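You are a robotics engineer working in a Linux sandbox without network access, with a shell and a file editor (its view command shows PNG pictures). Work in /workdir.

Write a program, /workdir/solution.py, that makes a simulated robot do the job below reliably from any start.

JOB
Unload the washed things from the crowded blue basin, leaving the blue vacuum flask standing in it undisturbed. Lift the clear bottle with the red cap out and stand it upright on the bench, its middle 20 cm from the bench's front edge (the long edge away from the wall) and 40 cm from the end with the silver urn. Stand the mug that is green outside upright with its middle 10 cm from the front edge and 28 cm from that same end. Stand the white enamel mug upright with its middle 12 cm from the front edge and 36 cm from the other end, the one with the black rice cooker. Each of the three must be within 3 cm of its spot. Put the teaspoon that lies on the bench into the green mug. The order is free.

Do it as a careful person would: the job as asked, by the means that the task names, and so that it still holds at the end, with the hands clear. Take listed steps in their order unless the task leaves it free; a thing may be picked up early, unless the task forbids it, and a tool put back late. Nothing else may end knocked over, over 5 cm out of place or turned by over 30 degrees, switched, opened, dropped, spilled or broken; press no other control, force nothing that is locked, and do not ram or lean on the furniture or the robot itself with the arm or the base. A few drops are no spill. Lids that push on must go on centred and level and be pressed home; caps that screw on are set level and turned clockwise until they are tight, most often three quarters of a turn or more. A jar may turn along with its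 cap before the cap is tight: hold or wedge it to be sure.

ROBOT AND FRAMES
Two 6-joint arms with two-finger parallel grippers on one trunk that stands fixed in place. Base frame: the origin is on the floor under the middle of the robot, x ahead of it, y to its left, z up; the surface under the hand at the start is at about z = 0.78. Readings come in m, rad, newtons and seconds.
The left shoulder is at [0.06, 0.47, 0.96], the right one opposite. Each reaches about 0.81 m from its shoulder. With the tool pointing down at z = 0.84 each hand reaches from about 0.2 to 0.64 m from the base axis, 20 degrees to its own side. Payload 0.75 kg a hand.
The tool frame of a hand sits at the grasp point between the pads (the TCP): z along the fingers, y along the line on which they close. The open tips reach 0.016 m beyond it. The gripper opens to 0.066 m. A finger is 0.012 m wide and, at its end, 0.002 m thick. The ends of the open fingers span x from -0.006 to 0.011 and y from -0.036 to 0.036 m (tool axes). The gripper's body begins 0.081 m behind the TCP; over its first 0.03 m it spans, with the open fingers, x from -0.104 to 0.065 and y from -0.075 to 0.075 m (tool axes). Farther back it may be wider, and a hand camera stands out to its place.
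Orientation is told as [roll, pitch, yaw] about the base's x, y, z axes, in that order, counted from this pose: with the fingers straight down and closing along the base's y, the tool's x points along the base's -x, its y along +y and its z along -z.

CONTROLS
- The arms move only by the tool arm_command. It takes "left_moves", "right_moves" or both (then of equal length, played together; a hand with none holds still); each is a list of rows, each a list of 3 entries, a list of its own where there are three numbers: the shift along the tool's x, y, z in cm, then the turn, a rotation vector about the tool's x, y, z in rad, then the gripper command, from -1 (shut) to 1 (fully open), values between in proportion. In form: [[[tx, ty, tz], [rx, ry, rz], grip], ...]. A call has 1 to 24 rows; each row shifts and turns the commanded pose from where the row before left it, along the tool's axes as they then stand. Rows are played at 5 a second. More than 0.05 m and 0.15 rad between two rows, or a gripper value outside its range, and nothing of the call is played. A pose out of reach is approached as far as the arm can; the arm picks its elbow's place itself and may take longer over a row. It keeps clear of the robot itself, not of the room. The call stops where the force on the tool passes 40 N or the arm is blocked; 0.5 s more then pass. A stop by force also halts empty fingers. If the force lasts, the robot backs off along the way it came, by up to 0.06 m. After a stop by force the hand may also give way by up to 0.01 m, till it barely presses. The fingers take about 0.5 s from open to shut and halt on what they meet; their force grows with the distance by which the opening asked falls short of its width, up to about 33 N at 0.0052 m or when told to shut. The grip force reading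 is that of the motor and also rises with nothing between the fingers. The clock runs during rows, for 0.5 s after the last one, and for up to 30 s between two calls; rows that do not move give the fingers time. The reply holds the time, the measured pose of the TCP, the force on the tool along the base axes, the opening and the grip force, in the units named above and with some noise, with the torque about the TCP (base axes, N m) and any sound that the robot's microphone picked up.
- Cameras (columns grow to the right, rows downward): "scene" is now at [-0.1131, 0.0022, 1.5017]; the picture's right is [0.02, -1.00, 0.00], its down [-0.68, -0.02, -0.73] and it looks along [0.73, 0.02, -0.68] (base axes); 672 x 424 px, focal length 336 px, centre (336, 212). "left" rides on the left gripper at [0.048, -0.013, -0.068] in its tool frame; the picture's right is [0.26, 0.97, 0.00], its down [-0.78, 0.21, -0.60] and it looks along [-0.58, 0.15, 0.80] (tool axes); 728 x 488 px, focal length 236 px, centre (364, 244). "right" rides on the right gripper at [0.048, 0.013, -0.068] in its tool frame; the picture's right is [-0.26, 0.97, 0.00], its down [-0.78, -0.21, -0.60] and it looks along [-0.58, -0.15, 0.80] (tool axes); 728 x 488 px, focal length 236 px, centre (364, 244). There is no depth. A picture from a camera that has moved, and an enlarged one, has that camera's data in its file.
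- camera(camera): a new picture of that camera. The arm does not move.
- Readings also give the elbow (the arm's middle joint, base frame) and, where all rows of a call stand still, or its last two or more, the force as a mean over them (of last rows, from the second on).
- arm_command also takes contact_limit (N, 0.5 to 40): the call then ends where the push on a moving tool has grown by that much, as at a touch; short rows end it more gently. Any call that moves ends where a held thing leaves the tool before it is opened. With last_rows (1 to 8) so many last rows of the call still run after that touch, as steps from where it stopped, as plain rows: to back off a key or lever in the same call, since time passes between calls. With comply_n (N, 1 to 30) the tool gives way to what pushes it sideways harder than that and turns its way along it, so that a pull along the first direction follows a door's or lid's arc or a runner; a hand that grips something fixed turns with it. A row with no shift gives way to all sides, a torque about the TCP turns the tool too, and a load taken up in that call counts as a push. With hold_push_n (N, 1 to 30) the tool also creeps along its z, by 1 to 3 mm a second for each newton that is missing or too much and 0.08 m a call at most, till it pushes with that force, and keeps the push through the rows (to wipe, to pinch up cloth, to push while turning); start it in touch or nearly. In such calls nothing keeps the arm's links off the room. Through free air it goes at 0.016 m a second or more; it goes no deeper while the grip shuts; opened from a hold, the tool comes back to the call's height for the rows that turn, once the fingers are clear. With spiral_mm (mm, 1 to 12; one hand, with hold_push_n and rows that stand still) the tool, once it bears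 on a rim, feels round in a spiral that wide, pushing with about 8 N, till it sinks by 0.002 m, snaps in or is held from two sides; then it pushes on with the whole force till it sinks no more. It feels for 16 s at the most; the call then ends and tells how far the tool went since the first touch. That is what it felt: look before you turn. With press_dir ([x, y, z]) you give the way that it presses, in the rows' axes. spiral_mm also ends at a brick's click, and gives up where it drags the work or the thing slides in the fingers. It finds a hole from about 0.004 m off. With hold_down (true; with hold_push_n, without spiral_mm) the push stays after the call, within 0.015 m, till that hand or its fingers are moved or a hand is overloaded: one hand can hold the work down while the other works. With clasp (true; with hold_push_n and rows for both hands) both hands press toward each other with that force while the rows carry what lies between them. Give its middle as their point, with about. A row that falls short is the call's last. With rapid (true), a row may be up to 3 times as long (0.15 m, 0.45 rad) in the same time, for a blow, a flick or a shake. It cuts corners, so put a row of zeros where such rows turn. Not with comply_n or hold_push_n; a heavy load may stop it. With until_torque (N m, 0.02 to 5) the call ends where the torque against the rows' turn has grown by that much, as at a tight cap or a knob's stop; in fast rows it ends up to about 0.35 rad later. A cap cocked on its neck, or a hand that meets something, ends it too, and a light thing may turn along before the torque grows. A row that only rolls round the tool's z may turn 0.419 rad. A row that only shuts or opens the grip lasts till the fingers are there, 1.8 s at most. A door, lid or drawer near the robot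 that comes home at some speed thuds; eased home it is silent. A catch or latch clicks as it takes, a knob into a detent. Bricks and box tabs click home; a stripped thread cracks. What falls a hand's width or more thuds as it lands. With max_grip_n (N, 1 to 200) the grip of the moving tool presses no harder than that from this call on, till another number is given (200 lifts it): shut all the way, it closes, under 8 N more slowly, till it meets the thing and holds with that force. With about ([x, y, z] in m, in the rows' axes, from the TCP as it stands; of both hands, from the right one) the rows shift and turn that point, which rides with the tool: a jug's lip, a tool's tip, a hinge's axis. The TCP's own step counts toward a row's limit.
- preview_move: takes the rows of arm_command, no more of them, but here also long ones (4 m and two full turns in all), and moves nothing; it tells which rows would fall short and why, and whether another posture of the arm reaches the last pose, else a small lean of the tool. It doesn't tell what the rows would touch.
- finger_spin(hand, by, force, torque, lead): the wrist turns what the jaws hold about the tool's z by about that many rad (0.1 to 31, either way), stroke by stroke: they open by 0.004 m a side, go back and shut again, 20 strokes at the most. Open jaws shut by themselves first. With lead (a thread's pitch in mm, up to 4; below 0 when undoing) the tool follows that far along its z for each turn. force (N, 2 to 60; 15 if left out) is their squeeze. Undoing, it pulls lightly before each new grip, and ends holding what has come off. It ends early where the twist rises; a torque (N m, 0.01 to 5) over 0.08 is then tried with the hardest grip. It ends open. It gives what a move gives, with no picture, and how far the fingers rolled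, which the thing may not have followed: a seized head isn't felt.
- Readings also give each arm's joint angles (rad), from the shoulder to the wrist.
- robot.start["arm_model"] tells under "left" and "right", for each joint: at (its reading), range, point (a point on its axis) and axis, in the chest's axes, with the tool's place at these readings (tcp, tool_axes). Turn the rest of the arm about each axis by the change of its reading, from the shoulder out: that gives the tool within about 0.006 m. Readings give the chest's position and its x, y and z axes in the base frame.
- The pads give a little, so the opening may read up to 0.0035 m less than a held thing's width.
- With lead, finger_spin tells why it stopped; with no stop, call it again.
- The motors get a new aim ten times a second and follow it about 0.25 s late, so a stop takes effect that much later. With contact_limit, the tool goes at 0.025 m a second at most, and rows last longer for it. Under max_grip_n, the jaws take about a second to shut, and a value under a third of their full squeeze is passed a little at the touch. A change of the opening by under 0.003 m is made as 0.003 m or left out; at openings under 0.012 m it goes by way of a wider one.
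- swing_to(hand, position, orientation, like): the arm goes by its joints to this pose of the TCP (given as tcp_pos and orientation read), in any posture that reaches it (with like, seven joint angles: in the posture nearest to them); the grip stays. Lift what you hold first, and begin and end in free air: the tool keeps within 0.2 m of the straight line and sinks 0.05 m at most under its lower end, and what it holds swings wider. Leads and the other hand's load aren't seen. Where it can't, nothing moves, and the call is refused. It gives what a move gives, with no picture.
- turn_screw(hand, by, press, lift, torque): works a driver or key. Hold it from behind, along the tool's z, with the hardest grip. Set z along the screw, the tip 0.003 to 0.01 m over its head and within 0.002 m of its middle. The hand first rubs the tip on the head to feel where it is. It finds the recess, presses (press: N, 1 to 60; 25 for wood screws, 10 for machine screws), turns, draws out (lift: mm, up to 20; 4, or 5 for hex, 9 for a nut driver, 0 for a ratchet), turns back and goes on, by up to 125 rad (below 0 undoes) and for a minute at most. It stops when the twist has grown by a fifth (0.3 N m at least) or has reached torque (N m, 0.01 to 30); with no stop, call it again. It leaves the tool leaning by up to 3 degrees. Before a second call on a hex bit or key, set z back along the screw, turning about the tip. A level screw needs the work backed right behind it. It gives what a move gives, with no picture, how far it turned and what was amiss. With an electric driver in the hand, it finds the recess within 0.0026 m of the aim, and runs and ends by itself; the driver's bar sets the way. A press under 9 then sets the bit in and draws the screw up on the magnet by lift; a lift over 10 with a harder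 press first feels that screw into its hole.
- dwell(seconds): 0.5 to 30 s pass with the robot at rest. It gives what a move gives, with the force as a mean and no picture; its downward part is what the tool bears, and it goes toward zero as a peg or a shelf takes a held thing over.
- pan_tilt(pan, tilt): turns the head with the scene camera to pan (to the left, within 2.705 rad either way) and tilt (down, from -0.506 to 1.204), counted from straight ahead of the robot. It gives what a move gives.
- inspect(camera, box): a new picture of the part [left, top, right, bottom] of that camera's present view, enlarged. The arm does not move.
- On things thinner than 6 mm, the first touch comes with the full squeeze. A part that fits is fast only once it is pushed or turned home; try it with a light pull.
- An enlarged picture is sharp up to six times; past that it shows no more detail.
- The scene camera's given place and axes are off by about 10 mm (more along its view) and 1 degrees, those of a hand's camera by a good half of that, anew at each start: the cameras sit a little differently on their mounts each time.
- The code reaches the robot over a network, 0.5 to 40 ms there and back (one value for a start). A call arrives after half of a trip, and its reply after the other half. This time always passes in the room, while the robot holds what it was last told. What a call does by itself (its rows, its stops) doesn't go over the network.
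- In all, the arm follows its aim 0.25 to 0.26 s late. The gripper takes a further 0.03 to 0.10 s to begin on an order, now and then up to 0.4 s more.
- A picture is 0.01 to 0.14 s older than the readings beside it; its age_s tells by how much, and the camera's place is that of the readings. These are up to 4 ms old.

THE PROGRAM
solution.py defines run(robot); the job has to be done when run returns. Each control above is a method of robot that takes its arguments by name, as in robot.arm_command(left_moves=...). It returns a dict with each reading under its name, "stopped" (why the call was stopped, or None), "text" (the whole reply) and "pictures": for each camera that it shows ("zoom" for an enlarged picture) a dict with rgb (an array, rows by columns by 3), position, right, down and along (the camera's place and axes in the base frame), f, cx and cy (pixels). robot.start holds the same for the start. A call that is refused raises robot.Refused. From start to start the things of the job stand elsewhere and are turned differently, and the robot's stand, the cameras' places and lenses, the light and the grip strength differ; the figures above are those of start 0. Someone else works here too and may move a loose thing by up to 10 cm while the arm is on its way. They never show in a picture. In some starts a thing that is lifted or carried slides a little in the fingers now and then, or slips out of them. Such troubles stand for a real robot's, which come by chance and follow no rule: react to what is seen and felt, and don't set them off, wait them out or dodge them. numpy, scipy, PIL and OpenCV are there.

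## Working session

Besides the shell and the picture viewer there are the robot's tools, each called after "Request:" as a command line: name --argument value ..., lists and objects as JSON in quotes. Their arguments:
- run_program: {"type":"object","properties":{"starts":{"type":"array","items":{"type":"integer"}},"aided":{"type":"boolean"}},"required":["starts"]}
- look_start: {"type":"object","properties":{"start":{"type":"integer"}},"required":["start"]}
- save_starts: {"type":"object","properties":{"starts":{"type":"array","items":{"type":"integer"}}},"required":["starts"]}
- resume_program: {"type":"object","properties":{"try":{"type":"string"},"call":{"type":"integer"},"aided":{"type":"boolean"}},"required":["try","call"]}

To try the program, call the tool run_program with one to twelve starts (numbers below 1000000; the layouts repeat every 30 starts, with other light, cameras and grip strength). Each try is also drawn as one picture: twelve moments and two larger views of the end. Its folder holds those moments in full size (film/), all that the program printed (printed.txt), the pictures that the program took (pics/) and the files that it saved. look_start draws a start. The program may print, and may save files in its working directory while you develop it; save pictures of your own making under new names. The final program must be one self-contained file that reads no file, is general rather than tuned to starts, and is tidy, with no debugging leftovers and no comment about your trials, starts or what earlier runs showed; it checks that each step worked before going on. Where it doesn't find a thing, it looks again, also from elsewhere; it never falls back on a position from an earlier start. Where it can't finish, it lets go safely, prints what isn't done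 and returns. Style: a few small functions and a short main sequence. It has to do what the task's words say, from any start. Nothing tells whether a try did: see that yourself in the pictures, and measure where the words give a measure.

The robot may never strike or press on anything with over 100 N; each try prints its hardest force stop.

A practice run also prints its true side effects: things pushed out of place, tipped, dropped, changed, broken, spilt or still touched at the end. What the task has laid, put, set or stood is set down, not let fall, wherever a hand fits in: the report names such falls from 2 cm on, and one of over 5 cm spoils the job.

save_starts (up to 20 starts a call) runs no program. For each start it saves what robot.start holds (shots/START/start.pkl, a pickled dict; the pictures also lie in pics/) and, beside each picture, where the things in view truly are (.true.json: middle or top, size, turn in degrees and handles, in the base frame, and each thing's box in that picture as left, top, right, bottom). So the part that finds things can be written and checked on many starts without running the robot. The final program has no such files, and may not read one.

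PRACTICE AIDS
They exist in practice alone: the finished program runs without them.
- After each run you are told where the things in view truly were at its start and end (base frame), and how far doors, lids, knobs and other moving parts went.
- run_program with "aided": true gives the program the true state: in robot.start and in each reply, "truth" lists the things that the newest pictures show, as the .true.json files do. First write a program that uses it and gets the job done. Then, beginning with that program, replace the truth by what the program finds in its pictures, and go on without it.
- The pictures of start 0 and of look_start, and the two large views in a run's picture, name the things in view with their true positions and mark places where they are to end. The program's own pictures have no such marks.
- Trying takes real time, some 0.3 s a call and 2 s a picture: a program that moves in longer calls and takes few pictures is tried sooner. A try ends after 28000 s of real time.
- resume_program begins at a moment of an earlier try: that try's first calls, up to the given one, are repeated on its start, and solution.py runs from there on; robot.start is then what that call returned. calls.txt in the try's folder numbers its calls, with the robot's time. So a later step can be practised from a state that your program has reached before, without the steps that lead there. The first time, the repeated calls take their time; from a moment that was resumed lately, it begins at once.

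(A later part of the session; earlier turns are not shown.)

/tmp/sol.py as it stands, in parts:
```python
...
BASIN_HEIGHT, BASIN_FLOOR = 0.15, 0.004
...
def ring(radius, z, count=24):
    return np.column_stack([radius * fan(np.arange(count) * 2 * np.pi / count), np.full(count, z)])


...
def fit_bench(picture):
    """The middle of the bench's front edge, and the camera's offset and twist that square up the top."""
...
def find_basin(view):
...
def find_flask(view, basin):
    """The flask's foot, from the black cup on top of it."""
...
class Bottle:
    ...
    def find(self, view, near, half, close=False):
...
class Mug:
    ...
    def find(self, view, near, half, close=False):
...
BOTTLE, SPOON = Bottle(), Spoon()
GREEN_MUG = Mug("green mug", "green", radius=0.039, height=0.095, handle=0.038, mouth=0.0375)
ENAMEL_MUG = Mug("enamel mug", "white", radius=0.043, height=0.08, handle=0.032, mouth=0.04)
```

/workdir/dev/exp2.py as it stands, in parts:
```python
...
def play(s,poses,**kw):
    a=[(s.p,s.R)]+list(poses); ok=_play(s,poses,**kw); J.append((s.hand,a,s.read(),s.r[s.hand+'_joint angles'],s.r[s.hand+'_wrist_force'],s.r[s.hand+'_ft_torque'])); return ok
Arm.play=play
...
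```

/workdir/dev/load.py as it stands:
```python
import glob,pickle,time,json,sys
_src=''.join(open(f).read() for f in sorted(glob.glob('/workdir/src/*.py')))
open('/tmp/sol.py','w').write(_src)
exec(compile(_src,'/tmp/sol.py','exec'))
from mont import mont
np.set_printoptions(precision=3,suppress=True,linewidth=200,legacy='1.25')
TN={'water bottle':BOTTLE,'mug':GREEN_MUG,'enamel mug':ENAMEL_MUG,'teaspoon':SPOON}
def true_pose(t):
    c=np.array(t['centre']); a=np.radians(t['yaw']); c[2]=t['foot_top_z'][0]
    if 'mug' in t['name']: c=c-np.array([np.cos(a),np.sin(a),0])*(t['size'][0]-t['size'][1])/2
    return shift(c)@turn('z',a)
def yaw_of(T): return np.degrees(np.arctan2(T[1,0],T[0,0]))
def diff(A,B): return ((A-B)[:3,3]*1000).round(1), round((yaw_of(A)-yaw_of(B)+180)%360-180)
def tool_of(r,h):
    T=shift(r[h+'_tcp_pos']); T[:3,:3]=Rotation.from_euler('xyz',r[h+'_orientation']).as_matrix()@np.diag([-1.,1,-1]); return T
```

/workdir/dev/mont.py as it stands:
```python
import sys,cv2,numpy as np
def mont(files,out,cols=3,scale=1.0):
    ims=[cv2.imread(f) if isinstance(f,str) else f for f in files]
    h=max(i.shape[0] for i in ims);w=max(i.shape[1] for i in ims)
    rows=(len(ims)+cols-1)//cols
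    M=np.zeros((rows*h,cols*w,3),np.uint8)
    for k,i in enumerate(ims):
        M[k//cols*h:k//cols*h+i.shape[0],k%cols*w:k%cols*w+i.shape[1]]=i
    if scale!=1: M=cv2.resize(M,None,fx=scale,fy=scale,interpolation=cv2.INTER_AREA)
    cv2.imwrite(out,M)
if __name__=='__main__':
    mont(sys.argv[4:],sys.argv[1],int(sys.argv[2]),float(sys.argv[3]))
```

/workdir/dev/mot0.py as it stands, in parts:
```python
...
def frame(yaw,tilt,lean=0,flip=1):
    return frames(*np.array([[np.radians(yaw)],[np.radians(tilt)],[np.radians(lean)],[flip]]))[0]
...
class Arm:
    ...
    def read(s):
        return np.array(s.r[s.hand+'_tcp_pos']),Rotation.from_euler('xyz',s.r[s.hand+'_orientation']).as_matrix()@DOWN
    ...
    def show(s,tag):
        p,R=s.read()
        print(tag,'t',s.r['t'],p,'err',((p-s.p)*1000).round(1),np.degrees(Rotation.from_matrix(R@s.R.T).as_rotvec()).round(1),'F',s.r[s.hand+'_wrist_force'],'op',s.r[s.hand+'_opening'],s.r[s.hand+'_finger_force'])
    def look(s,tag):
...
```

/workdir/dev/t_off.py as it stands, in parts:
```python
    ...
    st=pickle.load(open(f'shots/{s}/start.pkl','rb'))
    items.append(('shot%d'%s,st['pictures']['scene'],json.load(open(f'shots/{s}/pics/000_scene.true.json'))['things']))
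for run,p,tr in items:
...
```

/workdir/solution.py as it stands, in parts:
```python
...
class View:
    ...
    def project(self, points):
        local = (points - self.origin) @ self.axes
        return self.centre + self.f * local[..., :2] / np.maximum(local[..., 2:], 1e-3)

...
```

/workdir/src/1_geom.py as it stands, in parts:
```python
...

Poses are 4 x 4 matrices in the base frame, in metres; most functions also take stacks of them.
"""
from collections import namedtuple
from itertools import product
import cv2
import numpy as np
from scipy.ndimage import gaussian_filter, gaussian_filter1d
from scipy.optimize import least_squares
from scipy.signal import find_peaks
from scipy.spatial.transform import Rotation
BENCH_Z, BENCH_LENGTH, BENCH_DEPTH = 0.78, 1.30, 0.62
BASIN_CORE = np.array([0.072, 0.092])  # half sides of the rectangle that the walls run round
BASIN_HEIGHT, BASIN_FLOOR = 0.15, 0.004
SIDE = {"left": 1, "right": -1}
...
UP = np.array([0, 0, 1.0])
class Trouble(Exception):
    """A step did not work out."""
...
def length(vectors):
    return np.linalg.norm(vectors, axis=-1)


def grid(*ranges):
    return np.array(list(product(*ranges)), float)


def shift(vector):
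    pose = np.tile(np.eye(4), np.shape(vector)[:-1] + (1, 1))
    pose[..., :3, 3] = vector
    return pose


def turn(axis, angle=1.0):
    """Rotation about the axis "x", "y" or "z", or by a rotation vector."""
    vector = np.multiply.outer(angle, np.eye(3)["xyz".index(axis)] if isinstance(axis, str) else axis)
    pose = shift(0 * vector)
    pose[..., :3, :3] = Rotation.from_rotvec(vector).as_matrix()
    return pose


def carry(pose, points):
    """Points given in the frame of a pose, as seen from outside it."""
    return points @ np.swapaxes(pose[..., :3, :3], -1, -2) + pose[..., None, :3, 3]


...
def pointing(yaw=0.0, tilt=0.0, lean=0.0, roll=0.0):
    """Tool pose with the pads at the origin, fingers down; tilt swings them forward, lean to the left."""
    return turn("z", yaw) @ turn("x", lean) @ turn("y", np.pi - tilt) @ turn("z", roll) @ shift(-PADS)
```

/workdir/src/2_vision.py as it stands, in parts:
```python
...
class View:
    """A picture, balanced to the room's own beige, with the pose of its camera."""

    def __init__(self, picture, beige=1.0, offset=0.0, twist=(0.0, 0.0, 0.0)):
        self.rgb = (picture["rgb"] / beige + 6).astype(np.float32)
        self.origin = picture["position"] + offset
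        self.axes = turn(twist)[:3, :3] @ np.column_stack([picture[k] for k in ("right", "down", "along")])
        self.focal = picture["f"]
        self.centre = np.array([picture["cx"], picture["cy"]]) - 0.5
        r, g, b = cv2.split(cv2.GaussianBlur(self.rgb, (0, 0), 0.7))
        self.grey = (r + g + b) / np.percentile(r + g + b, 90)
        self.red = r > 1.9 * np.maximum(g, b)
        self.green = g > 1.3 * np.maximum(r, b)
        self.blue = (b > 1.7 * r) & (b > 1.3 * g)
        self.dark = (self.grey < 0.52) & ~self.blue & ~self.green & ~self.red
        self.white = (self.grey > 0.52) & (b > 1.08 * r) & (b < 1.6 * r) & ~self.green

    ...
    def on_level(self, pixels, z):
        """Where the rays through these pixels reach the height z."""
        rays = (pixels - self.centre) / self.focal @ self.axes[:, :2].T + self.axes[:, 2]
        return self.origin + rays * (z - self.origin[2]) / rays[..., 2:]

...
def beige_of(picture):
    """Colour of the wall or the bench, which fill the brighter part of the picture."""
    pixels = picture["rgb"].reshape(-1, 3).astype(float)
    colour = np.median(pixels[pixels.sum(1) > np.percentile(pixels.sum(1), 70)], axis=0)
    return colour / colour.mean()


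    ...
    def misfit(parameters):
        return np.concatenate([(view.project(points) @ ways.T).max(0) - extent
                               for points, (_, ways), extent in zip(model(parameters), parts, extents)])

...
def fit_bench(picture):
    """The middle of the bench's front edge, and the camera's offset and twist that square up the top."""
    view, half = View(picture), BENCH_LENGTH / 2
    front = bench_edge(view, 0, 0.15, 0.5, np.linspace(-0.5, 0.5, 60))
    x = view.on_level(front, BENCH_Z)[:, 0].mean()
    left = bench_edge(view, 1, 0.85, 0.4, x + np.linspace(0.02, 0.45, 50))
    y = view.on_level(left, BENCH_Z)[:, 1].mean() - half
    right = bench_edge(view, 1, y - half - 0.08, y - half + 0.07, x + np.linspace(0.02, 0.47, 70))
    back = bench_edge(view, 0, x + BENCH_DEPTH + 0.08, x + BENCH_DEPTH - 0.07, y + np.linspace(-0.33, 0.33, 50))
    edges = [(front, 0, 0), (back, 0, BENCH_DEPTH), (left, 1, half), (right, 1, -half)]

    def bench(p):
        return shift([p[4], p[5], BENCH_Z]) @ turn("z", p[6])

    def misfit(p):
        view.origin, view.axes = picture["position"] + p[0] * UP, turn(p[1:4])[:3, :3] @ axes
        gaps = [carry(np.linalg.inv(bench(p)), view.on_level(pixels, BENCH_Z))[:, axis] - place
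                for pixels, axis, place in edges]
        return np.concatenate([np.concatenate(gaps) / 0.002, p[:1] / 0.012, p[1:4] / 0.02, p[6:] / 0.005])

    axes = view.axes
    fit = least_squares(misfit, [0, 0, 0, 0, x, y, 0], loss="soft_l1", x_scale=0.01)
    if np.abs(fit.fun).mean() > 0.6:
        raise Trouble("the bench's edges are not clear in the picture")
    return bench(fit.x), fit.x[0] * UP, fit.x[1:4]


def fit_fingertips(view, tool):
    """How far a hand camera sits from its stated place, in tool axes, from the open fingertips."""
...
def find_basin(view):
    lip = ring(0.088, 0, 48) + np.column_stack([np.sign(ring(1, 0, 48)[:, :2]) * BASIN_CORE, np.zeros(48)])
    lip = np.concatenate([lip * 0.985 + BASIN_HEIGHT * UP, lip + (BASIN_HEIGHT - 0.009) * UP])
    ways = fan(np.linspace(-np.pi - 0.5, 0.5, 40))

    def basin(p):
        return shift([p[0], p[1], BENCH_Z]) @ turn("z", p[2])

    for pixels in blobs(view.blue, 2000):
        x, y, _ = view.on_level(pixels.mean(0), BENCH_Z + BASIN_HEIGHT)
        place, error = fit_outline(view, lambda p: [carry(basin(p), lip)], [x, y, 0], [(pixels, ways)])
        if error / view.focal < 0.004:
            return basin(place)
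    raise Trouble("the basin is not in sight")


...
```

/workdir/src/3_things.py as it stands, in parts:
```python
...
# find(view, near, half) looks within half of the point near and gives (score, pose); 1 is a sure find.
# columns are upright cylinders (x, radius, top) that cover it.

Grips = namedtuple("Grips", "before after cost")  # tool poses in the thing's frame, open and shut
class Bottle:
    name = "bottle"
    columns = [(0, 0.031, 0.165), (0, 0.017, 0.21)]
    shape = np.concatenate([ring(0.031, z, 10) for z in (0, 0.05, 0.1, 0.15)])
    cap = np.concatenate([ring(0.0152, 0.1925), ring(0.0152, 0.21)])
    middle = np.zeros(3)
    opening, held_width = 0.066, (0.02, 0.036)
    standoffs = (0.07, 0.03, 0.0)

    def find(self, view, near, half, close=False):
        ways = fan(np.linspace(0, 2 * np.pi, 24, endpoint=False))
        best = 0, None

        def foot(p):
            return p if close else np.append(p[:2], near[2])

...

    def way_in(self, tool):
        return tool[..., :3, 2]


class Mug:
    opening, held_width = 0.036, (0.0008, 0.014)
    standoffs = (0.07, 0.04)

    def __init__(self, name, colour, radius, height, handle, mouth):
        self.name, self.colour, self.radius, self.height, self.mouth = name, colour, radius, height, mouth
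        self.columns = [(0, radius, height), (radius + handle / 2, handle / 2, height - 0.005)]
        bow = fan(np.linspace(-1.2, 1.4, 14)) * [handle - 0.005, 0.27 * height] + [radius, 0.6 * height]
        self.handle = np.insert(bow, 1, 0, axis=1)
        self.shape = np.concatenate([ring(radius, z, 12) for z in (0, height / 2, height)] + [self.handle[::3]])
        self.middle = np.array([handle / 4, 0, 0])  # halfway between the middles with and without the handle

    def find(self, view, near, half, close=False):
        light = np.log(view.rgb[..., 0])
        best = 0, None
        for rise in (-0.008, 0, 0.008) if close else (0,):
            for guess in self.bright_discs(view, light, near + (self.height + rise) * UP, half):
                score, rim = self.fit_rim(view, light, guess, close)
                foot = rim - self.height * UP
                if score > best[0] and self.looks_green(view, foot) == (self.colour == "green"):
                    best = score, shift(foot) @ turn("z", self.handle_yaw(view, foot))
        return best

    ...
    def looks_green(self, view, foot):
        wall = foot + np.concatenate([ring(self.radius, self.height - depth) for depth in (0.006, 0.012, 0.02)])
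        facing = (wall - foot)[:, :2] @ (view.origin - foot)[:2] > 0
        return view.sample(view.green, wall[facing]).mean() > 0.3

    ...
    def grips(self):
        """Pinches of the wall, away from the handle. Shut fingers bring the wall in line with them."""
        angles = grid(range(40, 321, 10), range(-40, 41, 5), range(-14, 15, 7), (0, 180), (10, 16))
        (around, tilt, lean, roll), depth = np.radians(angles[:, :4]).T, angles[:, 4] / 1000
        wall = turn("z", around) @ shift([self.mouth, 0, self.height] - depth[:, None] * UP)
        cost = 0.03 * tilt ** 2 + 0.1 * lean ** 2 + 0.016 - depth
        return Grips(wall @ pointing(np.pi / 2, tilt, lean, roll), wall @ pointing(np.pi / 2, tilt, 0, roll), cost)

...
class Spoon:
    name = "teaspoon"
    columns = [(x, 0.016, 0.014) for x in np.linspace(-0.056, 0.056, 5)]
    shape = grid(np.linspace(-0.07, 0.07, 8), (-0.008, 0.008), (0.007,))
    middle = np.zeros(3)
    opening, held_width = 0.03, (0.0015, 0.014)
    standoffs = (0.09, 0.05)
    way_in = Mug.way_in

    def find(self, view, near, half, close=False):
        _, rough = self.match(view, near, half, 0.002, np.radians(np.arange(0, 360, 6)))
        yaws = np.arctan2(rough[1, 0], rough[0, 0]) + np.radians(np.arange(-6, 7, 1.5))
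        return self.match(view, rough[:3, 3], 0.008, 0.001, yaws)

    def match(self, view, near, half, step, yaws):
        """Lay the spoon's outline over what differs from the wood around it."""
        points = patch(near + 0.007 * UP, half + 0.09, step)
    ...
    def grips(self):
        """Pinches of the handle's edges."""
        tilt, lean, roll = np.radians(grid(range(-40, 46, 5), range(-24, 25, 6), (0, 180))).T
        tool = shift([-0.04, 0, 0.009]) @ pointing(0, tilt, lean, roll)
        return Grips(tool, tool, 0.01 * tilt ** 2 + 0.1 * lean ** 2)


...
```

```bash
cd /workdir && python - <<'E'
import re
g=open('src/1_geom.py').read()
g=g.replace('''Poses are 4 x 4 matrices in the base frame, in metres; most functions also take stacks of them.
''','''Poses are 4 x 4 matrices, in metres; most functions also take stacks of them. They are given in the
bench's frame: the origin is the middle of its front edge, x points to the wall and y to the urn's end.
''')
g=g.replace('''    pose[..., :3, :3] = Rotation.from_rotvec(vector).as_matrix()
    return pose
''','''    pose[..., :3, :3] = Rotation.from_rotvec(vector.reshape(-1, 3)).as_matrix().reshape(vector.shape + (3,))
    return pose


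def steps(start, goal):
    """Shift and rotation vector that lead from one pose to another."""
    twist = goal[..., :3, :3] @ np.swapaxes(start[..., :3, :3], -1, -2)
    twist = Rotation.from_matrix(twist.reshape(-1, 3, 3)).as_rotvec().reshape(twist.shape[:-1])
    return np.concatenate([(goal - start)[..., :3, 3], twist], -1)


def stepped(start, step):
    return shift(start[:3, 3] + step[..., :3]) @ turn(step[..., 3:]) @ shift(-start[:3, 3]) @ start
''')
g=g.replace('import numpy as np\n','import numpy as np\nfrom numpy.linalg import inv\nfrom scipy.interpolate import make_interp_spline\n')
open('src/1_geom.py','w').write(g)

v=open('src/2_vision.py').read()
v=v.replace('''    def __init__(self, picture, beige=1.0, offset=0.0, twist=(0.0, 0.0, 0.0)):
        self.rgb = (picture["rgb"] / beige + 6).astype(np.float32)
        self.origin = picture["position"] + offset
        self.axes = turn(twist)[:3, :3] @ np.column_stack([picture[k] for k in ("right", "down", "along")])
''','''    def __init__(self, picture, beige=1.0, frame=np.eye(4)):
        self.rgb = (picture["rgb"] / beige + 6).astype(np.float32)
        self.origin = frame[:3, :3] @ picture["position"] + frame[:3, 3]
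        self.axes = frame[:3, :3] @ np.column_stack([picture[k] for k in ("right", "down", "along")])
''').replace('''"""A picture, balanced to the room's own beige, with the pose of its camera."""''','''"""A picture, balanced to the room's own beige; frame carries its camera's stated pose to the true one."""''')
v=v.replace('''    """The middle of the bench's front edge, and the camera's offset and twist that square up the top."""''','''    """The bench's pose in the base frame, and the frame for this camera's views that squares up the top."""''')
v=v.replace('''    return bench(fit.x), fit.x[0] * UP, fit.x[1:4]
''','''    frame = inv(bench(fit.x)) @ shift(view.origin) @ turn(fit.x[1:4]) @ shift(-np.array(picture["position"]))
    return shift([-0.65 * fit.x[0], 0, 0]) @ bench(fit.x), frame  # the camera is off mostly along its view
''').replace('''    if np.abs(fit.fun).mean() > 0.6:
        raise Trouble("the bench''','''    if np.abs(misfit(fit.x)).mean() > 0.6:
        raise Trouble("the bench''').replace('np.linalg.inv','inv')
v=v.replace('return shift([p[0], p[1], BENCH_Z]) @ turn("z", p[2])','return shift([p[0], p[1], 0]) @ turn("z", p[2])').replace('view.on_level(pixels.mean(0), BENCH_Z + BASIN_HEIGHT)','view.on_level(pixels.mean(0), BASIN_HEIGHT)')
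open('src/2_vision.py','w').write(v)

t=open('src/3_things.py').read().replace('np.linalg.inv','inv')
t=t.replace('''# columns are upright cylinders (x, radius, top) that cover it.
''','''# columns are upright cylinders (x, radius, top) that cover it, shape is points on its outside.
# standoffs are the stops on the way to a grip: how far above it, and how far back along the fingers.
''')
t=t.replace('    middle = np.zeros(3)\n    opening, held_width = 0.066','    middles = np.zeros((1, 3))\n    opening, held_width = 0.066').replace('standoffs = (0.07, 0.03, 0.0)','standoffs = (0, 0.07), (0, 0.035), (0, 0)')
t=t.replace('''
    def way_in(self, tool):
        return tool[..., :3, 2]
''','').replace('''
    def way_in(self, tool):
        return -UP + 0 * tool[..., :3, 2]
''','').replace('    way_in = Mug.way_in\n','').replace('    middle = np.zeros(3)\n','')
t=t.replace('standoffs = (0.07, 0.04)','standoffs = (0.04, 0.045), (0.035, 0.005)').replace('standoffs = (0.09, 0.05)','standoffs = (0.04, 0.06), (0.025, 0.015)')
t=t.replace('''self.middle = np.array([handle / 4, 0, 0])  # halfway between the middles with and without the handle''','''self.middles = grid((0, handle / 2), (0,), (0,))  # without and with the handle''')
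t=t.replace('range(-40, 41, 5), range(-14, 15, 7), (0, 180), (10, 16))','range(-48, 49, 6), range(-14, 15, 7), (0, 180), (10, 16))')
t=t.replace('''if score > best[0] and self.looks_green(view, foot) == (self.colour == "green"):''','''if score > best[0] and (close or self.looks_green(view, foot) == (self.colour == "green")):''').replace('wall[facing]).mean() > 0.3','wall[facing]).mean() > 0.08')
t=t.replace('''        tilt, lean, roll = np.radians(grid(range(-40, 46, 5), range(-24, 25, 6), (0, 180))).T
        tool = shift([-0.04, 0, 0.009]) @ pointing(0, tilt, lean, roll)
        return Grips(tool, tool, 0.01 * tilt ** 2 + 0.1 * lean ** 2)
''','''        choices = grid((-0.04, -0.01), (0,), (0.009,), range(-42, 43, 7), range(-24, 25, 6), (0, 180))
        tilt, lean, roll = np.radians(choices[:, 3:]).T
        tool = shift(choices[:, :3]) @ pointing(0, tilt, lean, roll)
        return Grips(tool, tool, 0.01 * tilt ** 2 + 0.1 * lean ** 2 + 0.2 * (choices[:, 0] + 0.04))
''')
open('src/3_things.py','w').write(t)
E
cat > src/4_plan.py <<'E'
# ---------------------------------------------------------------- the arms

UPPER_ARM, FOREARM, HAND = np.array([0.05955, 0, 0.3]), 0.3, 0.1997
JOINT_RANGE = np.array([[-2.5, -1.7, 0.55, -2.9, 0.3, -2.9], [2.5, 1.15, 2.75, 2.9, 2.1, 2.9]])
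JOINT_PLAY = np.array([0.003, 0.012, 0.007, 0.005, 0.005, 0.002])  # how far friction keeps a joint from its aim


class Arm:
    """One arm with its gripper and camera."""

    def __init__(self, robot, hand):
        self.robot, self.hand, self.reply = robot, hand, robot.start
        self.bench = np.eye(4)  # the bench's pose in the base frame, as this arm finds it
        self.command, self.slack = self.reading(), np.zeros(6)
        self.opening = 0.066
        self.beige, self.mount = 1.0, np.zeros(3)

    def reading(self):
        pose = shift(self.reply[self.hand + "_tcp_pos"])
        pose[:3, :3] = Rotation.from_euler("xyz", self.reply[self.hand + "_orientation"]).as_matrix()
        return pose @ turn("y", np.pi)

    def tool(self):
        return inv(self.bench) @ self.reading()

    def shoulder(self):
        return inv(self.bench) @ shift([0.06, 0.47 * SIDE[self.hand], 0.96])

    def links(self, joints):
        """Poses of the forearm and the tool."""
        q = np.moveaxis(joints, -1, 0)
        forearm = self.shoulder() @ turn("z", q[0]) @ turn("y", q[1]) @ shift(UPPER_ARM) @ turn("y", q[2])
        return forearm, forearm @ shift(FOREARM * UP) @ turn("z", q[3]) @ turn("y", q[4]) @ turn("z", q[5]) @ shift(HAND * UP)

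    def joints(self, tool):
        """Joint angles for a tool pose; out of reach, the elbow bends backward."""
        x, y, z = np.moveaxis((inv(self.shoulder()) @ tool @ [0, 0, -HAND, 1])[..., :3], -1, 0)
        span, upper, bend = np.sqrt(x * x + y * y + z * z), length(UPPER_ARM), np.arctan2(UPPER_ARM[0], UPPER_ARM[2])
        a, b = (np.arccos(np.clip((span ** 2 + u ** 2 - v ** 2) / (2 * span * u), -1, 1))
                for u, v in ((upper, FOREARM), (FOREARM, upper)))
        short = np.maximum(span - upper - FOREARM, 0)
        q = [np.arctan2(y, x), np.arccos(z / span) - bend - a + short, a + b + bend - 2 * short]
        forearm, _ = self.links(np.stack(q + [0 * x] * 3, -1))
        wrist = np.moveaxis(np.swapaxes(forearm[..., :3, :3], -1, -2) @ tool[..., :3, :3], (-2, -1), (0, 1))
        return np.stack(q + [np.arctan2(wrist[1, 2], wrist[0, 2]), np.arccos(np.clip(wrist[2, 2], -1, 1)),
                             np.arctan2(wrist[2, 1], -wrist[2, 0])], -1)

    def outline(self, opening):
        """Points on the fingers and on the rest of the hand, in the tool frame."""
        sections = (0.016, 0.005, 0.003), (0, 0.011, 0.011), (-0.015, 0.017, 0.02), (-0.03, 0.023, 0.027), (-0.05, 0.026, 0.028)
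        fingers = [grid((0.002 - half, 0.002 + half), (-opening / 2 - thick, opening / 2 + thick), (z,))
                   for z, half, thick in sections]
        rail = grid((-0.03, 0.002, 0.034), np.linspace(-0.075, 0.075, 7), (-0.1, -0.073))
        housing = grid((-0.11, -0.083, -0.055), (-0.024, 0.024), (-0.135, -0.111, -0.088))
        camera = grid((0.045, 0.066), np.array([-0.025, -0.005]) * SIDE[self.hand], (-0.088, -0.068))
        wrist = grid((-0.025, 0.025), (-0.025, 0.025), (-0.22, -0.19, -0.16, -0.13))
        return np.concatenate(fingers), np.concatenate([rail, housing, camera, wrist])

    def anchor(self):
        """Make the commanded pose known: rows count from it."""
        keys = {"position": "_tcp_pos", "orientation": "_orientation", "like": "_joint angles"}
        self.command, self.slack = self.reading(), np.zeros(6)
        with suppress(self.robot.Refused):
            self.reply = self.robot.swing_to(hand=self.hand, **{k: list(self.reply[self.hand + v]) for k, v in keys.items()})

    def play(self, commands):
        for first in range(0, len(commands), 24):
            poses = np.array([self.command, *commands[first:first + 24]])
            rows = [[(100 * step[:3]).tolist(), step[3:].tolist(), min(self.opening / 0.033 - 1, 1)]
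                    for step in steps(np.eye(4), inv(poses[:-1]) @ poses[1:])]
            self.reply = self.robot.arm_command(**{self.hand + "_moves": rows})
            self.command = poses[-1]
            if reason := self.reply["stopped"]:
                self.anchor()
                raise Trouble(f"the {self.hand} arm {reason}")

    def follow(self, tools, pace=0.035):
        """Go along tool poses, at most pace a row. The commands lead the joints by their present lag."""
        path = self.joints(tools)
        path += np.outer(np.linspace(1, 0, len(path)) ** 4, self.joints(self.tool()) - path[0])
        aims = [self.joints(inv(self.bench) @ self.command)]
        for change in np.diff(path, axis=0):
            slack = np.clip(self.slack + 5 * change, -JOINT_PLAY, JOINT_PLAY)
            aims.append(aims[-1] + change + slack - self.slack)
            self.slack = slack
        _, poses = self.links(np.array(aims))
        moves = steps(poses[:-1], poses[1:])
        rows = np.max([length(moves[:, :3]) / pace, length(moves[:, 3:]) / 0.12, length(np.diff(aims, axis=0)) / 0.2], 0)
        clock = np.append(0, np.cumsum(rows + 1e-6))
        ticks = clock[-1] * np.sin(np.linspace(0, np.pi / 2, int(clock[-1] * np.pi / 2) + 2)[1:]) ** 2
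        self.play(self.bench @ self.links(make_interp_spline(clock, aims, k=1)(ticks))[1])

    def go(self, goal, pace=0.015, within=0.003):
        """Go straight to a tool pose and correct for what the soft joints fall short."""
        for _ in range(3):
            step = steps(self.tool(), goal)
            if length(step[:3]) < within and length(step[3:]) < 0.04:
                break
            self.follow(stepped(self.tool(), np.linspace(0, step, 30)), pace)

    def touch_down(self, travel, stride=0.003):
        """Sink in small steps till the tool no longer follows; tells whether that came within travel."""
        top = self.tool()[2, 3]
        for sunk in np.arange(stride, travel, stride):
            self.play([shift(-stride * UP) @ self.command])
            if sunk - (top - self.tool()[2, 3]) > 0.004:
                return True
        return False

    def grip(self, opening):
        if opening != self.opening:
            self.opening = opening
            self.play([self.command])

    def holds(self, thing):
        return thing.held_width[0] < self.reply[self.hand + "_opening"] < thing.held_width[1]

    def look(self):
        picture = self.robot.camera(camera=self.hand)["pictures"][self.hand]
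        return View(picture, self.beige, inv(self.bench) @ shift(self.reading()[:3, :3] @ self.mount))

    def calibrate(self):
        """Find the camera's colour cast and true place while the open fingers show against the wall."""
        picture = self.robot.camera(camera=self.hand)["pictures"][self.hand]
        self.beige = beige_of(picture)
        self.mount = fit_fingertips(View(picture, self.beige), self.reading())

    def rest(self):
        side = SIDE[self.hand]
        return inv(self.bench) @ shift([0.41, 0.45 * side, 1.27]) @ pointing(-0.26 * side, 1.31)


# ---------------------------------------------------------------- planning

# Upright cylinders (x, y, radius, top) to keep out of: the urn, its tap, the cooker, the bowl before it.
FITTINGS = [(0.451, 0.45, 0.15, 0.44), (0.30, 0.45, 0.03, 0.21), (0.423, -0.45, 0.16, 0.26), (0.13, -0.5, 0.105, 0.09)]
ROOMY = 0.035  # more clearance than this earns nothing

Move = namedtuple("Move", "score arm before after place")


class Room:
    """What the hands must keep clear of."""

    def __init__(self, basin, flask, things):
        self.basin = basin
        behind = [(*point[:2], 0.07, 0.22) for point in carry(basin, grid((0.265,), (0.13, 0.04), (0,)))]
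        standing = [(*(pose @ [x, 0, 0, 1])[:2], radius, pose[2, 3] + top)
                    for thing, pose in things.items() for x, radius, top in thing.columns]
        self.columns = np.float32(FITTINGS + behind + standing + [(*flask[:2], 0.04, 0.27)])

    def gaps(self, points, floor):
        """Distance of each point from whatever is nearest; floor is the lowest it may go."""
        x, y, z = np.float32(np.moveaxis(points, -1, 0), order="C")
        u, v = np.float32(np.moveaxis(np.abs((points - self.basin[:3, 3]) @ self.basin[:3, :2]) - BASIN_CORE, -1, 0))
        out, level = outside(u, v), np.clip(z, 0, BASIN_HEIGHT - 0.005)
        wall = outside(np.abs(out - 0.046 - level / 6) - 0.002, z - level)
        lip = outside(np.abs(out - 0.079) - 0.009, np.abs(z - BASIN_HEIGHT + 0.005) - 0.005)
        deck, shelf = outside(x + 0.04, z - 0.055), BENCH_LENGTH / 2 + 0.05 - y
        columns = [outside(np.sqrt((x - cx) ** 2 + (y - cy) ** 2) - radius, z - top) for cx, cy, radius, top in self.columns]
        return np.min([z - floor, wall, lip, deck, shelf] + columns, 0)

    def arm_gaps(self, arm, joints, opening, load=np.zeros((0, 3))):
        """Clearance of points all over the forearm, the hand and its load."""
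        forearm, tool = arm.links(joints)
        fingers, hand = arm.outline(opening)
        return np.concatenate([self.gaps(carry(tool, np.concatenate([fingers, load])), -ROOMY),
                               self.gaps(carry(tool, hand), -0.005),
                               self.gaps(carry(forearm, np.linspace(0.1 * UP, FOREARM * UP, 8)), 0) - 0.03], -1)

    def ease(self, arm, tools, opening):
        """Least clearance along each row of tool poses, or -1 where the arm can't go through them."""
        joints = arm.joints(tools)
        able = (strain(joints).max(1) == 0) & (np.ptp(joints, axis=1).max(1) < 1.2)
        ease = np.full(len(tools), -1.0)
        ease[able] = self.arm_gaps(arm, joints[able], opening).min((1, 2), initial=ROOMY)
        return ease


def outside(a, b):
    """Distance from the corner where both a and b are below zero."""
    return np.sqrt(np.maximum(a, 0) ** 2 + np.maximum(b, 0) ** 2) + np.minimum(np.maximum(a, b), 0)


def strain(joints):
    return np.abs(joints - np.clip(joints, *JOINT_RANGE)).sum(-1)


def stops(thing, tool):
    """The tool's poses on the way to a grip, with the grip as the last."""
    return np.stack([shift(up * UP) @ tool @ shift(-back * UP) for up, back in thing.standoffs + ((0, 0),)], -3)


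def best_move(arm, room, thing, pose, places, costs, drop):
    """The grip and the place that leave most room; the thing comes straight down there by drop."""
    grips = thing.grips()
    scores = room.ease(arm, stops(thing, pose @ grips.before), thing.opening) - grips.cost
    best = Move(-0.5, arm, None, None, None)
    for k in np.argsort(-scores)[:300]:
        if scores[k] - costs.min() < best.score + 0.002:
            break
        tools = places @ grips.after[k]
        ease = room.ease(arm, np.concatenate([stops(thing, tools), shift(drop * UP) @ tools[:, None]], 1), thing.opening)
        travel = length(arm.joints(tools) - arm.joints(pose @ grips.before[k]))
        totals = scores[k] + ease - ROOMY - costs - 0.002 * travel
        if totals.max() > best.score:
            best = Move(totals.max(), arm, grips.before[k], grips.after[k], places[totals.argmax()])
    return best


def route(arm, room, start, goal, opening, load=np.zeros((0, 3))):
    """Tool poses along a clear way, found by jiggling three via points. A load stays level if it can."""
    level = len(load) > 0 and start[2, :3] @ goal[2, :3] > 0.95
    ends = np.array([start, goal])
    raised = shift(np.outer(np.maximum(0.27 - ends[:, 2, 3], 0.03), UP)) @ ends
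    if level:
        ends, raised, spread = steps(start, ends), steps(start, raised), np.array([1, 1, 1, 0, 0, 3]) * 0.08
    else:
        ends, raised, spread = arm.joints(ends), np.clip(arm.joints(raised), *JOINT_RANGE), np.array([2, 2, 3, 3, 3, 3]) * 0.1

    def path(vias, count):
        weights = make_interp_spline([0, 0.25, 0.5, 0.75, 1], np.eye(5), bc_type="natural")(np.linspace(0, 1, count))
        states = weights[:, 1:4] @ vias + weights[:, ::4] @ ends
        return arm.joints(stepped(start, states)) if level else states

    def cost(joints):
        crowding = np.exp(-room.arm_gaps(arm, joints, opening, load) / 0.009).sum(-1)
        strides = length(np.gradient(joints, axis=1))
        return ((1 + 30 * crowding) * strides + 2 * strides ** 2 + 100 * strain(joints)).sum(1)

    vias, random = np.linspace(*raised, 3), np.random.default_rng(0)
    for scale in np.geomspace(1.5, 0.1, 24):
        trials = vias + scale * spread * random.normal(size=(24, 3, 6)) * (random.random((24, 3, 1)) < 0.4)
        trials[0] = vias
        vias = trials[cost(path(trials, 45)).argmin()]
    joints = path(vias, 200)
    gaps = room.arm_gaps(arm, joints, opening, load).min(1)
    if gaps.min() < min(0.004, gaps[0] - 0.002, gaps[-1] - 0.002) or strain(joints).max() > strain(joints[0]) + 0.08:
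        raise Trouble(f"there is no clear way for the {arm.hand} arm")
    return arm.links(joints)[1]


E
sed -i 's/^from collections import namedtuple$/from collections import namedtuple\nfrom contextlib import suppress/' src/1_geom.py
python --version; python -c "import numpy,scipy,cv2;print(numpy.__version__,scipy.__version__,cv2.__version__)"
```

```text
Python 3.13.15
2.3.5 1.16.1 4.12.0
```

```bash
cd /workdir && cat > src/6_main.py <<'E'
# ---------------------------------------------------------------- the job

SPOTS = {BOTTLE: np.array([0.20, BENCH_LENGTH / 2 - 0.40, 0]),
         GREEN_MUG: np.array([0.10, BENCH_LENGTH / 2 - 0.28, 0]),
         ENAMEL_MUG: np.array([0.12, 0.36 - BENCH_LENGTH / 2, 0])}
ORDER = BOTTLE, GREEN_MUG, SPOON, ENAMEL_MUG
NEAR_ENOUGH = 0.024  # the 3 cm that are allowed, less what the camera may be off by
GOOD_SCORE = -0.015
AREAS = (np.array([0.17, 0.36, 0]), 0.25), (np.array([0.18, 0, 0]), 0.19), (np.array([0.17, -0.3, 0]), 0.19)
YAWS = turn("z", np.radians(np.arange(0, 360, 15)))


class Job:
    def __init__(self, robot):
        self.robot, self.arms = robot, [Arm(robot, hand) for hand in SIDE]
        self.things, self.felt = {}, {}  # poses by the scene camera, and where a hand's camera disagreed
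        self.spoon_in_mug = False

    def prepare(self):
        """Raise the hands out of the view, calibrate the cameras and find the bench."""
        for arm in self.arms:
            arm.anchor()
            start, rest = arm.joints(np.array([arm.tool(), arm.rest()]))
            way = make_interp_spline([0, 0.2, 1], [start, start - [0, 0.25, 0, 0, 0, 0], rest], k=1)
            arm.follow(arm.links(way(np.linspace(0, 1, 100)))[1])
            arm.calibrate()
        self.robot.pan_tilt(pan=-0.05, tilt=0.85)
        picture = self.robot.camera(camera="scene")["pictures"]["scene"]
        bench, self.frame = fit_bench(picture)
        self.beige = beige_of(picture)
        self.scene = View(picture, self.beige, self.frame)
        for arm in self.arms:
            arm.bench = bench

    def zoom(self, middle, half):
        corners = self.scene.project(middle + np.concatenate([ring(half + 0.05, 0), ring(half * 0.6, 0.28)]))
        box = np.clip([corners.min(0), corners.max(0)], 0, self.scene.grey.shape[::-1])
        picture = self.robot.inspect(camera="scene", box=np.int32(box).ravel().tolist())["pictures"]["zoom"]
        return View(picture, self.beige, self.frame)

    def survey(self):
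        """Find everything anew with the scene camera."""
        views = [self.zoom(*area) for area in AREAS]
        self.basin = find_basin(views[1])
        self.flask = find_flask(views[1], self.basin)
        self.things = {}
        for thing in ORDER:
            floors = 0, BASIN_FLOOR, 0
            finds = [thing.find(view, middle + floor * UP, half) for view, (middle, half), floor in zip(views, AREAS, floors)]
            score, pose = max(finds, key=lambda find: find[0])
            if score > 0.5:
                self.things[thing] = pose
        self.spoon_in_mug = self.spoon_in_mug and SPOON not in self.things

    def room(self, without=None, things=None):
        return Room(self.basin, self.flask, {t: pose for t, pose in (things or self.things).items() if t is not without})

    def done(self, thing):
        if thing is SPOON:
            return self.spoon_in_mug
        return thing in self.things and length(carry(self.things[thing], thing.middles) - SPOTS[thing]).max() < NEAR_ENOUGH

    def plan(self, thing, pose, things):
        """The best move that brings a thing from pose to where it belongs, among these things."""
        room = self.room(thing, things)
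        if thing is SPOON:
            leans = shift([0.004, 0, 0.013]) @ turn("y", np.radians([76, 86])) @ shift([-0.07, 0, -0.005])
            places, costs, drop = things[GREEN_MUG] @ (YAWS[:, None] @ leans).reshape(-1, 4, 4), np.zeros(1), 0.12
        else:
            aside = np.concatenate([np.zeros((1, 3)), ring(0.008, 0, 8)])
            places = shift(SPOTS[thing] + aside)[:, None] @ YAWS @ shift(-thing.middles.mean(0))
            costs = 0.5 * (ROOMY + length(aside)[:, None] - room.overhead(thing, places))
            places, costs, drop = places[costs.argmin(0), range(len(YAWS))], costs.min(0) - costs.min(), 0.04
        return max((best_move(arm, room, thing, pose, places, costs, drop) for arm in self.arms), key=lambda move: move.score)

    def stopover(self, thing, things):
        """A move to a free place from which the thing can be taken on well, once the others stand as given."""
        room, pose = self.room(thing, things), self.things[thing]
        if thing is SPOON:
            spots = grid((0.085,), (0.23, 0.53), (0,))
        else:
            spots = carry(self.basin, grid((-0.03,), (0.06 * np.sign(SPOTS[thing][1]),), (BASIN_FLOOR,)))
        places = (shift(spots)[:, None] @ YAWS[::3]).reshape(-1, 4, 4)
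        places = places[room.overhead(thing, places) > 0.015]
        costs = np.array([ROOMY - self.plan(thing, place, things).score for place in places])
        moves = [best_move(arm, self.room(thing), thing, pose, places, costs, 0.04) for arm in self.arms if len(places)]
        return max(moves, key=lambda move: move.score, default=NO_MOVE)

    def next_move(self):
        """The next thing to move, and how. A spoon that would get boxed in is laid aside first."""
        thing = next(thing for thing in ORDER if not self.done(thing))
        if thing not in self.things:
            raise Trouble(f"the {thing.name} is not in sight")
        if SPOON in self.things and thing is not ENAMEL_MUG:
            later = {**self.things, **{t: shift(SPOTS[t]) @ turn("z", np.pi / 2) for t in ORDER[:2] if not self.done(t)}}
            direct = self.plan(SPOON, self.things[SPOON], later)
            if direct.score < GOOD_SCORE and (move := self.stopover(SPOON, later)).score > direct.score - 0.02:
                return move
        direct = self.plan(thing, self.things[thing], self.things)
        if direct.score < 2.5 * GOOD_SCORE and (move := self.stopover(thing, self.things)).score > direct.score - 0.02:
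            return move
        return direct

    def approach(self, move):
        """Close in on the thing by stages, and at each one see where it is now."""
        arm, thing = move.arm, move.thing
        pose = self.things[thing]
        for stage in range(len(thing.standoffs)):
            arm.go(stops(thing, pose @ move.before)[stage], within=0.006 if stage == 0 else 0.003)
            score, seen = thing.find(arm.look(), pose[:3, 3], 0.04, close=True)
            if score < 0.4:
                raise Trouble(f"the {arm.hand} hand does not see the {thing.name} where it was")
            error = (seen - pose)[:3, 3] * [1, 1, 0]
            earlier = self.felt.pop(thing, None)
            if length(error) > 0.012 and (earlier is None or length((earlier - pose)[:2, 3]) > 0.006):
                self.felt[thing] = pose
                raise Trouble(f"the {arm.hand} hand sees the {thing.name} {length(error) * 100:.1f} cm from where it was")
            for each in self.arms:
                each.bench = each.bench @ shift(error)
            pose = shift(-error) @ seen if thing is SPOON else shift((seen - pose)[2, 3] * UP) @ pose
        return pose

    def carry_out(self, move):
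        arm, thing = move.arm, move.thing
        pose, put = self.things[thing], move.place @ move.after
        way_there = route(arm, self.room(), arm.tool(), stops(thing, pose @ move.before)[0], thing.opening)
        way_over = route(arm, self.room(thing), shift(0.03 * UP) @ pose @ move.after, shift(move.drop * UP) @ put,
                         thing.held_width[1], carry(inv(move.after), thing.shape))
        arm.grip(thing.opening)
        arm.follow(way_there)
        pose = self.approach(move)
        if thing is SPOON:
            arm.go(shift(0.008 * UP) @ pose @ move.before)
            arm.touch_down(0.035)
        else:
            arm.go(pose @ move.before)
        arm.grip(0)
        if not arm.holds(thing):
            raise Trouble(f"the fingers missed the {thing.name}")
        arm.go(way_over[0], within=0.006)
        arm.follow(way_over, pace=0.025)
        arm.go(way_over[-1], within=0.005)
        if not arm.holds(thing):
            raise Trouble(f"the {thing.name} has left the fingers")
        if move.drop < 0.1:
            arm.go(shift(0.012 * UP) @ put)
            arm.touch_down(0.045)
            self.things[thing] = move.place
        else:
            arm.go(put)
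            self.spoon_in_mug = True
        arm.grip(thing.opening)

    def withdraw(self, move):
        arm, thing = move.arm, move.thing
        arm.grip(thing.opening)
        for stop in stops(thing, arm.tool())[1::-1]:
            arm.go(stop, within=0.012)
        arm.follow(route(arm, self.room(), arm.tool(), arm.rest(), arm.opening))

    def step(self):
        move = self.next_move()
        if move is NO_MOVE:
            raise Trouble("no hand can take the next thing")
        try:
            self.carry_out(move)
        finally:
            self.withdraw(move)


def run(robot):
    job = Job(robot)
    job.prepare()
    for _ in range(12):
        try:
            job.survey()
            if all(job.done(thing) for thing in ORDER):
                return
            job.step()
        except Trouble as trouble:
            print(trouble)
    print("Not done:", ", ".join(thing.name for thing in ORDER if not job.done(thing)))
E
python - <<'E'
p=open('/workdir/src/4_plan.py').read()
p=p.replace('''Move = namedtuple("Move", "score arm before after place")
''','''Move = namedtuple("Move", "score arm thing before after place drop", defaults=[None] * 6)
NO_MOVE = Move(-0.5)
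''')
p=p.replace('best = Move(-0.5, arm, None, None, None)','best = NO_MOVE').replace('best = Move(totals.max(), arm, grips.before[k], grips.after[k], places[totals.argmax()])','best = Move(totals.max(), arm, thing, grips.before[k], grips.after[k], places[totals.argmax()], drop)')
p=p.replace('''    def arm_gaps(self''','''    def overhead(self, thing, places):
        """Least clearance of a thing at each of these places and on its way down to them."""
        points = np.concatenate([thing.shape + z * UP for z in (0, 0.05, 0.1, 0.14)])
        return self.gaps(carry(places, points), -ROOMY).min(-1, initial=ROOMY)

    def arm_gaps(self''')
p=p.replace('''        return ease
''','''        return np.where(ease > 0.003, ease, -1)
''')
open('/workdir/src/4_plan.py','w').write(p)
E
cat > dev/wrap.py <<'E'


# ================================================================ development only
import pickle, time, traceback
np.set_printoptions(precision=3, suppress=True, linewidth=200, legacy='1.25')
TN = {'water bottle': BOTTLE, 'mug': GREEN_MUG, 'enamel mug': ENAMEL_MUG, 'teaspoon': SPOON}
TRUTH, VIEWS, STATE = {}, [], {'n': 0, 't': 0}


def _true(thing):
    t = TRUTH.get(next(k for k, v in TN.items() if v is thing))
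    if t is None or 'urn tap lever' not in TRUTH: return None
    c = np.array(t['centre']); a = np.radians(t['yaw']); c[2] = t['foot_top_z'][0]
    if 'mug' in t['name']: c = c - np.array([np.cos(a), np.sin(a), 0]) * (t['size'][0] - t['size'][1]) / 2
    l = TRUTH['urn tap lever']['centre']
    return (c - [l[0] - 0.295, l[1] - 0.45, 0.78]).round(3), t['yaw'], t['tilt']


def _p(T): return None if T is None else (T[:3, 3].round(3), round(np.degrees(np.arctan2(T[1, 0], T[0, 0]))))


class Spy:
    def __init__(s, robot): s.r = robot; s.start = robot.start; s.Refused = robot.Refused
    def __getattr__(s, name):
        def call(**kw):
            r = getattr(s.r, name)(**kw); STATE['n'] += 1; STATE['t'] = r.get('t', STATE['t'])
            for t in r.get('truth') or []: TRUTH[t['name']] = t
            if r.get('pictures'): STATE['pic'] = list(r['pictures'].values())[0]
            if name in ('arm_command', 'swing_to'):
                extra = [l for l in r['text'].split('\n') if not l.startswith(('left_', 'right_', 'chest', 'head', 't:', 'left joints', 'right joints'))]
                if extra: print('   #%d' % STATE['n'], name, extra)
            return r
        return call


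def _wrap(owner, name, after):
    f = getattr(owner, name) if not isinstance(owner, dict) else owner[name]
    def g(*a, **k):
        t0 = time.process_time(); r = f(*a, **k); after(r, time.process_time() - t0, *a, **k); return r
    owner.__setitem__(name, g) if isinstance(owner, dict) else setattr(owner, name, g)


def _log(*a): print('#%d t%.0f' % (STATE['n'], STATE['t']), *a)
def _view(r, dt, s, picture, beige=1.0, frame=np.eye(4)):
    s.index = len(VIEWS)
    VIEWS.append((STATE['n'], {**picture, 'rgb': cv2.imencode('.png', picture['rgb'])[1]}, beige, frame, dict(TRUTH), [(a.tool(), a.opening) for a in STATE.get('arms', [])]))
_wrap(View, '__init__', _view)
_wrap(Job, '__init__', lambda r, dt, s, robot: STATE.update(arms=s.arms))
def _find(r, dt, s, view, near, half, close=False):
    if close or r[0] > 0.35: _log('  v%d' % view.index, 'CLOSE' if close else 'find', s.name, round(r[0], 2), _p(r[1]), 'true', _true(s))
for _c in (Bottle, Mug, Spoon): _wrap(_c, 'find', _find)
def _m(m):
    if m.arm is None: return 'NO_MOVE'
    return '%s %s score %.3f grip %s z%s y%s place %s' % (m.thing.name, m.arm.hand, m.score, m.before[:3, 3].round(3), m.before[:3, 2].round(2), m.before[:3, 1].round(2), _p(m.place))
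_wrap(Job, 'next_move', lambda r, dt, s: _log('MOVE', _m(r), 'cpu %.1f' % dt))
_wrap(globals(), 'route', lambda r, dt, arm, room, a, b, opening, load=np.zeros((0, 3)): _log('  route gap %.3f strain %.2f top %.2f cpu %.1f' % (room.arm_gaps(arm, arm.joints(r), opening, load).min(), strain(arm.joints(r)).max(), r[:, 2, 3].max(), dt)))
_wrap(Arm, 'go', lambda r, dt, s, goal, **k: _log('   go', goal[:3, 3], 'err', (steps(goal, s.tool()) * [1000, 1000, 1000, 57, 57, 57]).round(1), 'op', s.reply[s.hand + '_opening']))
_wrap(Arm, 'touch_down', lambda r, dt, s, *a, **k: _log('   touch', r, s.tool()[:3, 3], s.reply[s.hand + '_wrist_force']))
_wrap(Arm, 'grip', lambda r, dt, s, o: _log('   grip', o, s.reply[s.hand + '_opening']))
_run = run


def run(robot):
    try: _run(Spy(robot))
    except Exception: traceback.print_exc(); print(traceback.format_exc()); raise
    finally:
        _log('END cpu %.0f' % time.process_time()); pickle.dump(VIEWS, open('views.pkl', 'wb'))
E
cat > build.sh <<'E'
#!/bin/sh
cd /workdir
if [ "$1" = final ]; then cat src/*.py > solution.py; else cat src/*.py dev/wrap.py > solution.py; fi
python -m py_compile solution.py && wc -l solution.py
E
chmod +x build.sh; ./build.sh
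cat > dev/lay.py <<'E'
from load import *
def layout(s):
    th={}
    for k in (s,s+30):
      for c in ['scene','left','right']:
        try:
            for t in json.load(open(f'/workdir/shots/{k}/pics/000_{c}.true.json'))['things']: th.setdefault(t['name'],t)
        except FileNotFoundError: pass
    return th
class FakeRobot:
    def __init__(s,k): s.start=pickle.load(open(f'/workdir/shots/{k}/start.pkl','rb'))
def fake_job(s):
    th=layout(s); job=Job(FakeRobot(s))
    if 'urn tap lever' in th: t=th['urn tap lever']['centre']; o=np.array([t[0]-0.295,t[1]-0.45,0.78])
    else: t=th['urn lid']['centre']; o=np.array([t[0]-0.451,t[1]-0.45,0.78])
    for a in job.arms: a.bench=shift(o)
    b=np.array(th['basin']['centre'])-o; b[2]=0
    job.basin=shift(b); job.flask=b+[0.055,-0.075,0.004]
    job.things={BOTTLE:shift(b+[-0.055,0.085,0.004]),GREEN_MUG:shift(b+[0.045,0.076,0.004])@turn('z',-np.pi/2),ENAMEL_MUG:shift(b+[-0.05,-0.071,0.004])@turn('z',np.pi/2)}
    if 'teaspoon' in th: job.things[SPOON]=shift(-o)@true_pose(th['teaspoon'])
    return job
E
cat > dev/t_plan2.py <<'E'
from lay import *
def desc(job,m):
    if m.arm is None: return 'NO_MOVE'
    T=job.things[m.thing]@m.before; room=job.room(m.thing)
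    e=room.ease(m.arm,stops(m.thing,T)[None],m.thing.opening)[0]; e2=room.ease(m.arm,stops(m.thing,m.place@m.after)[None],m.thing.opening)[0]
    return '%-10s %-5s sc %4.0f ease %2.0f/%2.0f tilt %2.0f lean %3.0f camlow %d place %s %4.0f'%(m.thing.name,m.arm.hand,m.score*1000,e*1000,e2*1000,np.degrees(np.arccos(-T[2,2])),np.degrees(np.arcsin(T[2,1])),T[2,0]<0,m.place[:3,3].round(2),yaw_of(m.place))
ROUTE='r' in sys.argv[1]
for s in map(int,sys.argv[2:]):
    job=fake_job(s); print('layout',s,job.arms[0].bench[:2,3],SPOON in job.things and (job.things[SPOON][:2,3],round(yaw_of(job.things[SPOON]))))
    if SPOON not in job.things: job.spoon_in_mug=True
    for i in range(7):
        if all(job.done(t) for t in ORDER): break
        t0=time.time(); m=job.next_move(); print('  ',desc(job,m),'cpu %.1f'%(time.time()-t0),end=' ')
        if m.arm is None: print(); break
        if ROUTE:
            arm,thing,pose=m.arm,m.thing,job.things[m.thing]; t0=time.time()
            for room,a,b,o,l in [(job.room(),arm.rest(),stops(thing,pose@m.before)[0],thing.opening,np.zeros((0,3))),(job.room(thing),shift(0.03*UP)@pose@m.after,shift(m.drop*UP)@m.place@m.after,0.01,carry(inv(m.after),thing.shape))]:
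                try: r=route(arm,room,a,b,o,l); q=arm.joints(r); print('| gap %2.0f len %.1f top %.2f'%(room.arm_gaps(arm,q,o,l).min()*1000,length(np.diff(q,axis=0)).sum(),r[:,2,3].max()),end=' ')
                except Trouble as e: print('| FAIL',end=' ')
            print('cpu %.1f'%(time.time()-t0),end='')
        print()
        job.things[m.thing]=m.place
        if m.drop>0.1: job.spoon_in_mug=True; del job.things[SPOON]
E
python dev/t_plan2.py r 0 3 5 9
```

```text
908 solution.py
layout 0 [0.225 0.   ] (array([0.036, 0.243]), -95)Traceback (most recent call last):
  File "/workdir/dev/t_plan2.py", line 13, in <module>
    t0=time.time(); m=job.next_move(); print('  ',desc(job,m),'cpu %.1f'%(time.time()-t0),end=' ')
                      ~~~~~~~~~~~~~^^
  File "/tmp/sol.py", line 755, in next_move
    direct = self.plan(SPOON, self.things[SPOON], later)
  File "/tmp/sol.py", line 733, in plan
    return max((best_move(arm, room, thing, pose, places, costs, drop) for arm in self.arms), key=lambda move: move.score)
  File "/tmp/sol.py", line 733, in <genexpr>
    return max((best_move(arm, room, thing, pose, places, costs, drop) for arm in self.arms), key=lambda move: move.score)
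                ~~~~~~~~~^^^^^^^^^^^^^^^^^^^^^^^^^^^^^^^^^^^^^^^^^^^^^
  File "/tmp/sol.py", line 614, in best_move
    scores = room.ease(arm, stops(thing, pose @ grips.before), thing.opening) - grips.cost
             ~~~~~~~~~^^^^^^^^^^^^^^^^^^^^^^^^^^^^^^^^^^^^^^^^^^^^^^^^^^^^^^^
  File "/tmp/sol.py", line 593, in ease
    ease[able] = self.arm_gaps(arm, joints[able], opening).min((1, 2), initial=ROOMY)
                 ~~~~~~~~~~~~~^^^^^^^^^^^^^^^^^^^^^^^^^^^^
  File "/tmp/sol.py", line 584, in arm_gaps
    return np.concatenate([self.gaps(carry(tool, np.concatenate([fingers, load])), -ROOMY),
                           ~~~~~~~~~^^^^^^^^^^^^^^^^^^^^^^^^^^^^^^^^^^^^^^^^^^^^^^^^^^^^^^
  File "/tmp/sol.py", line 566, in gaps
    x, y, z = np.float32(np.moveaxis(points, -1, 0), order="C")
              ~~~~~~~~~~^^^^^^^^^^^^^^^^^^^^^^^^^^^^^^^^^^^^^^^
TypeError: function takes at most 1 argument (2 given)
```

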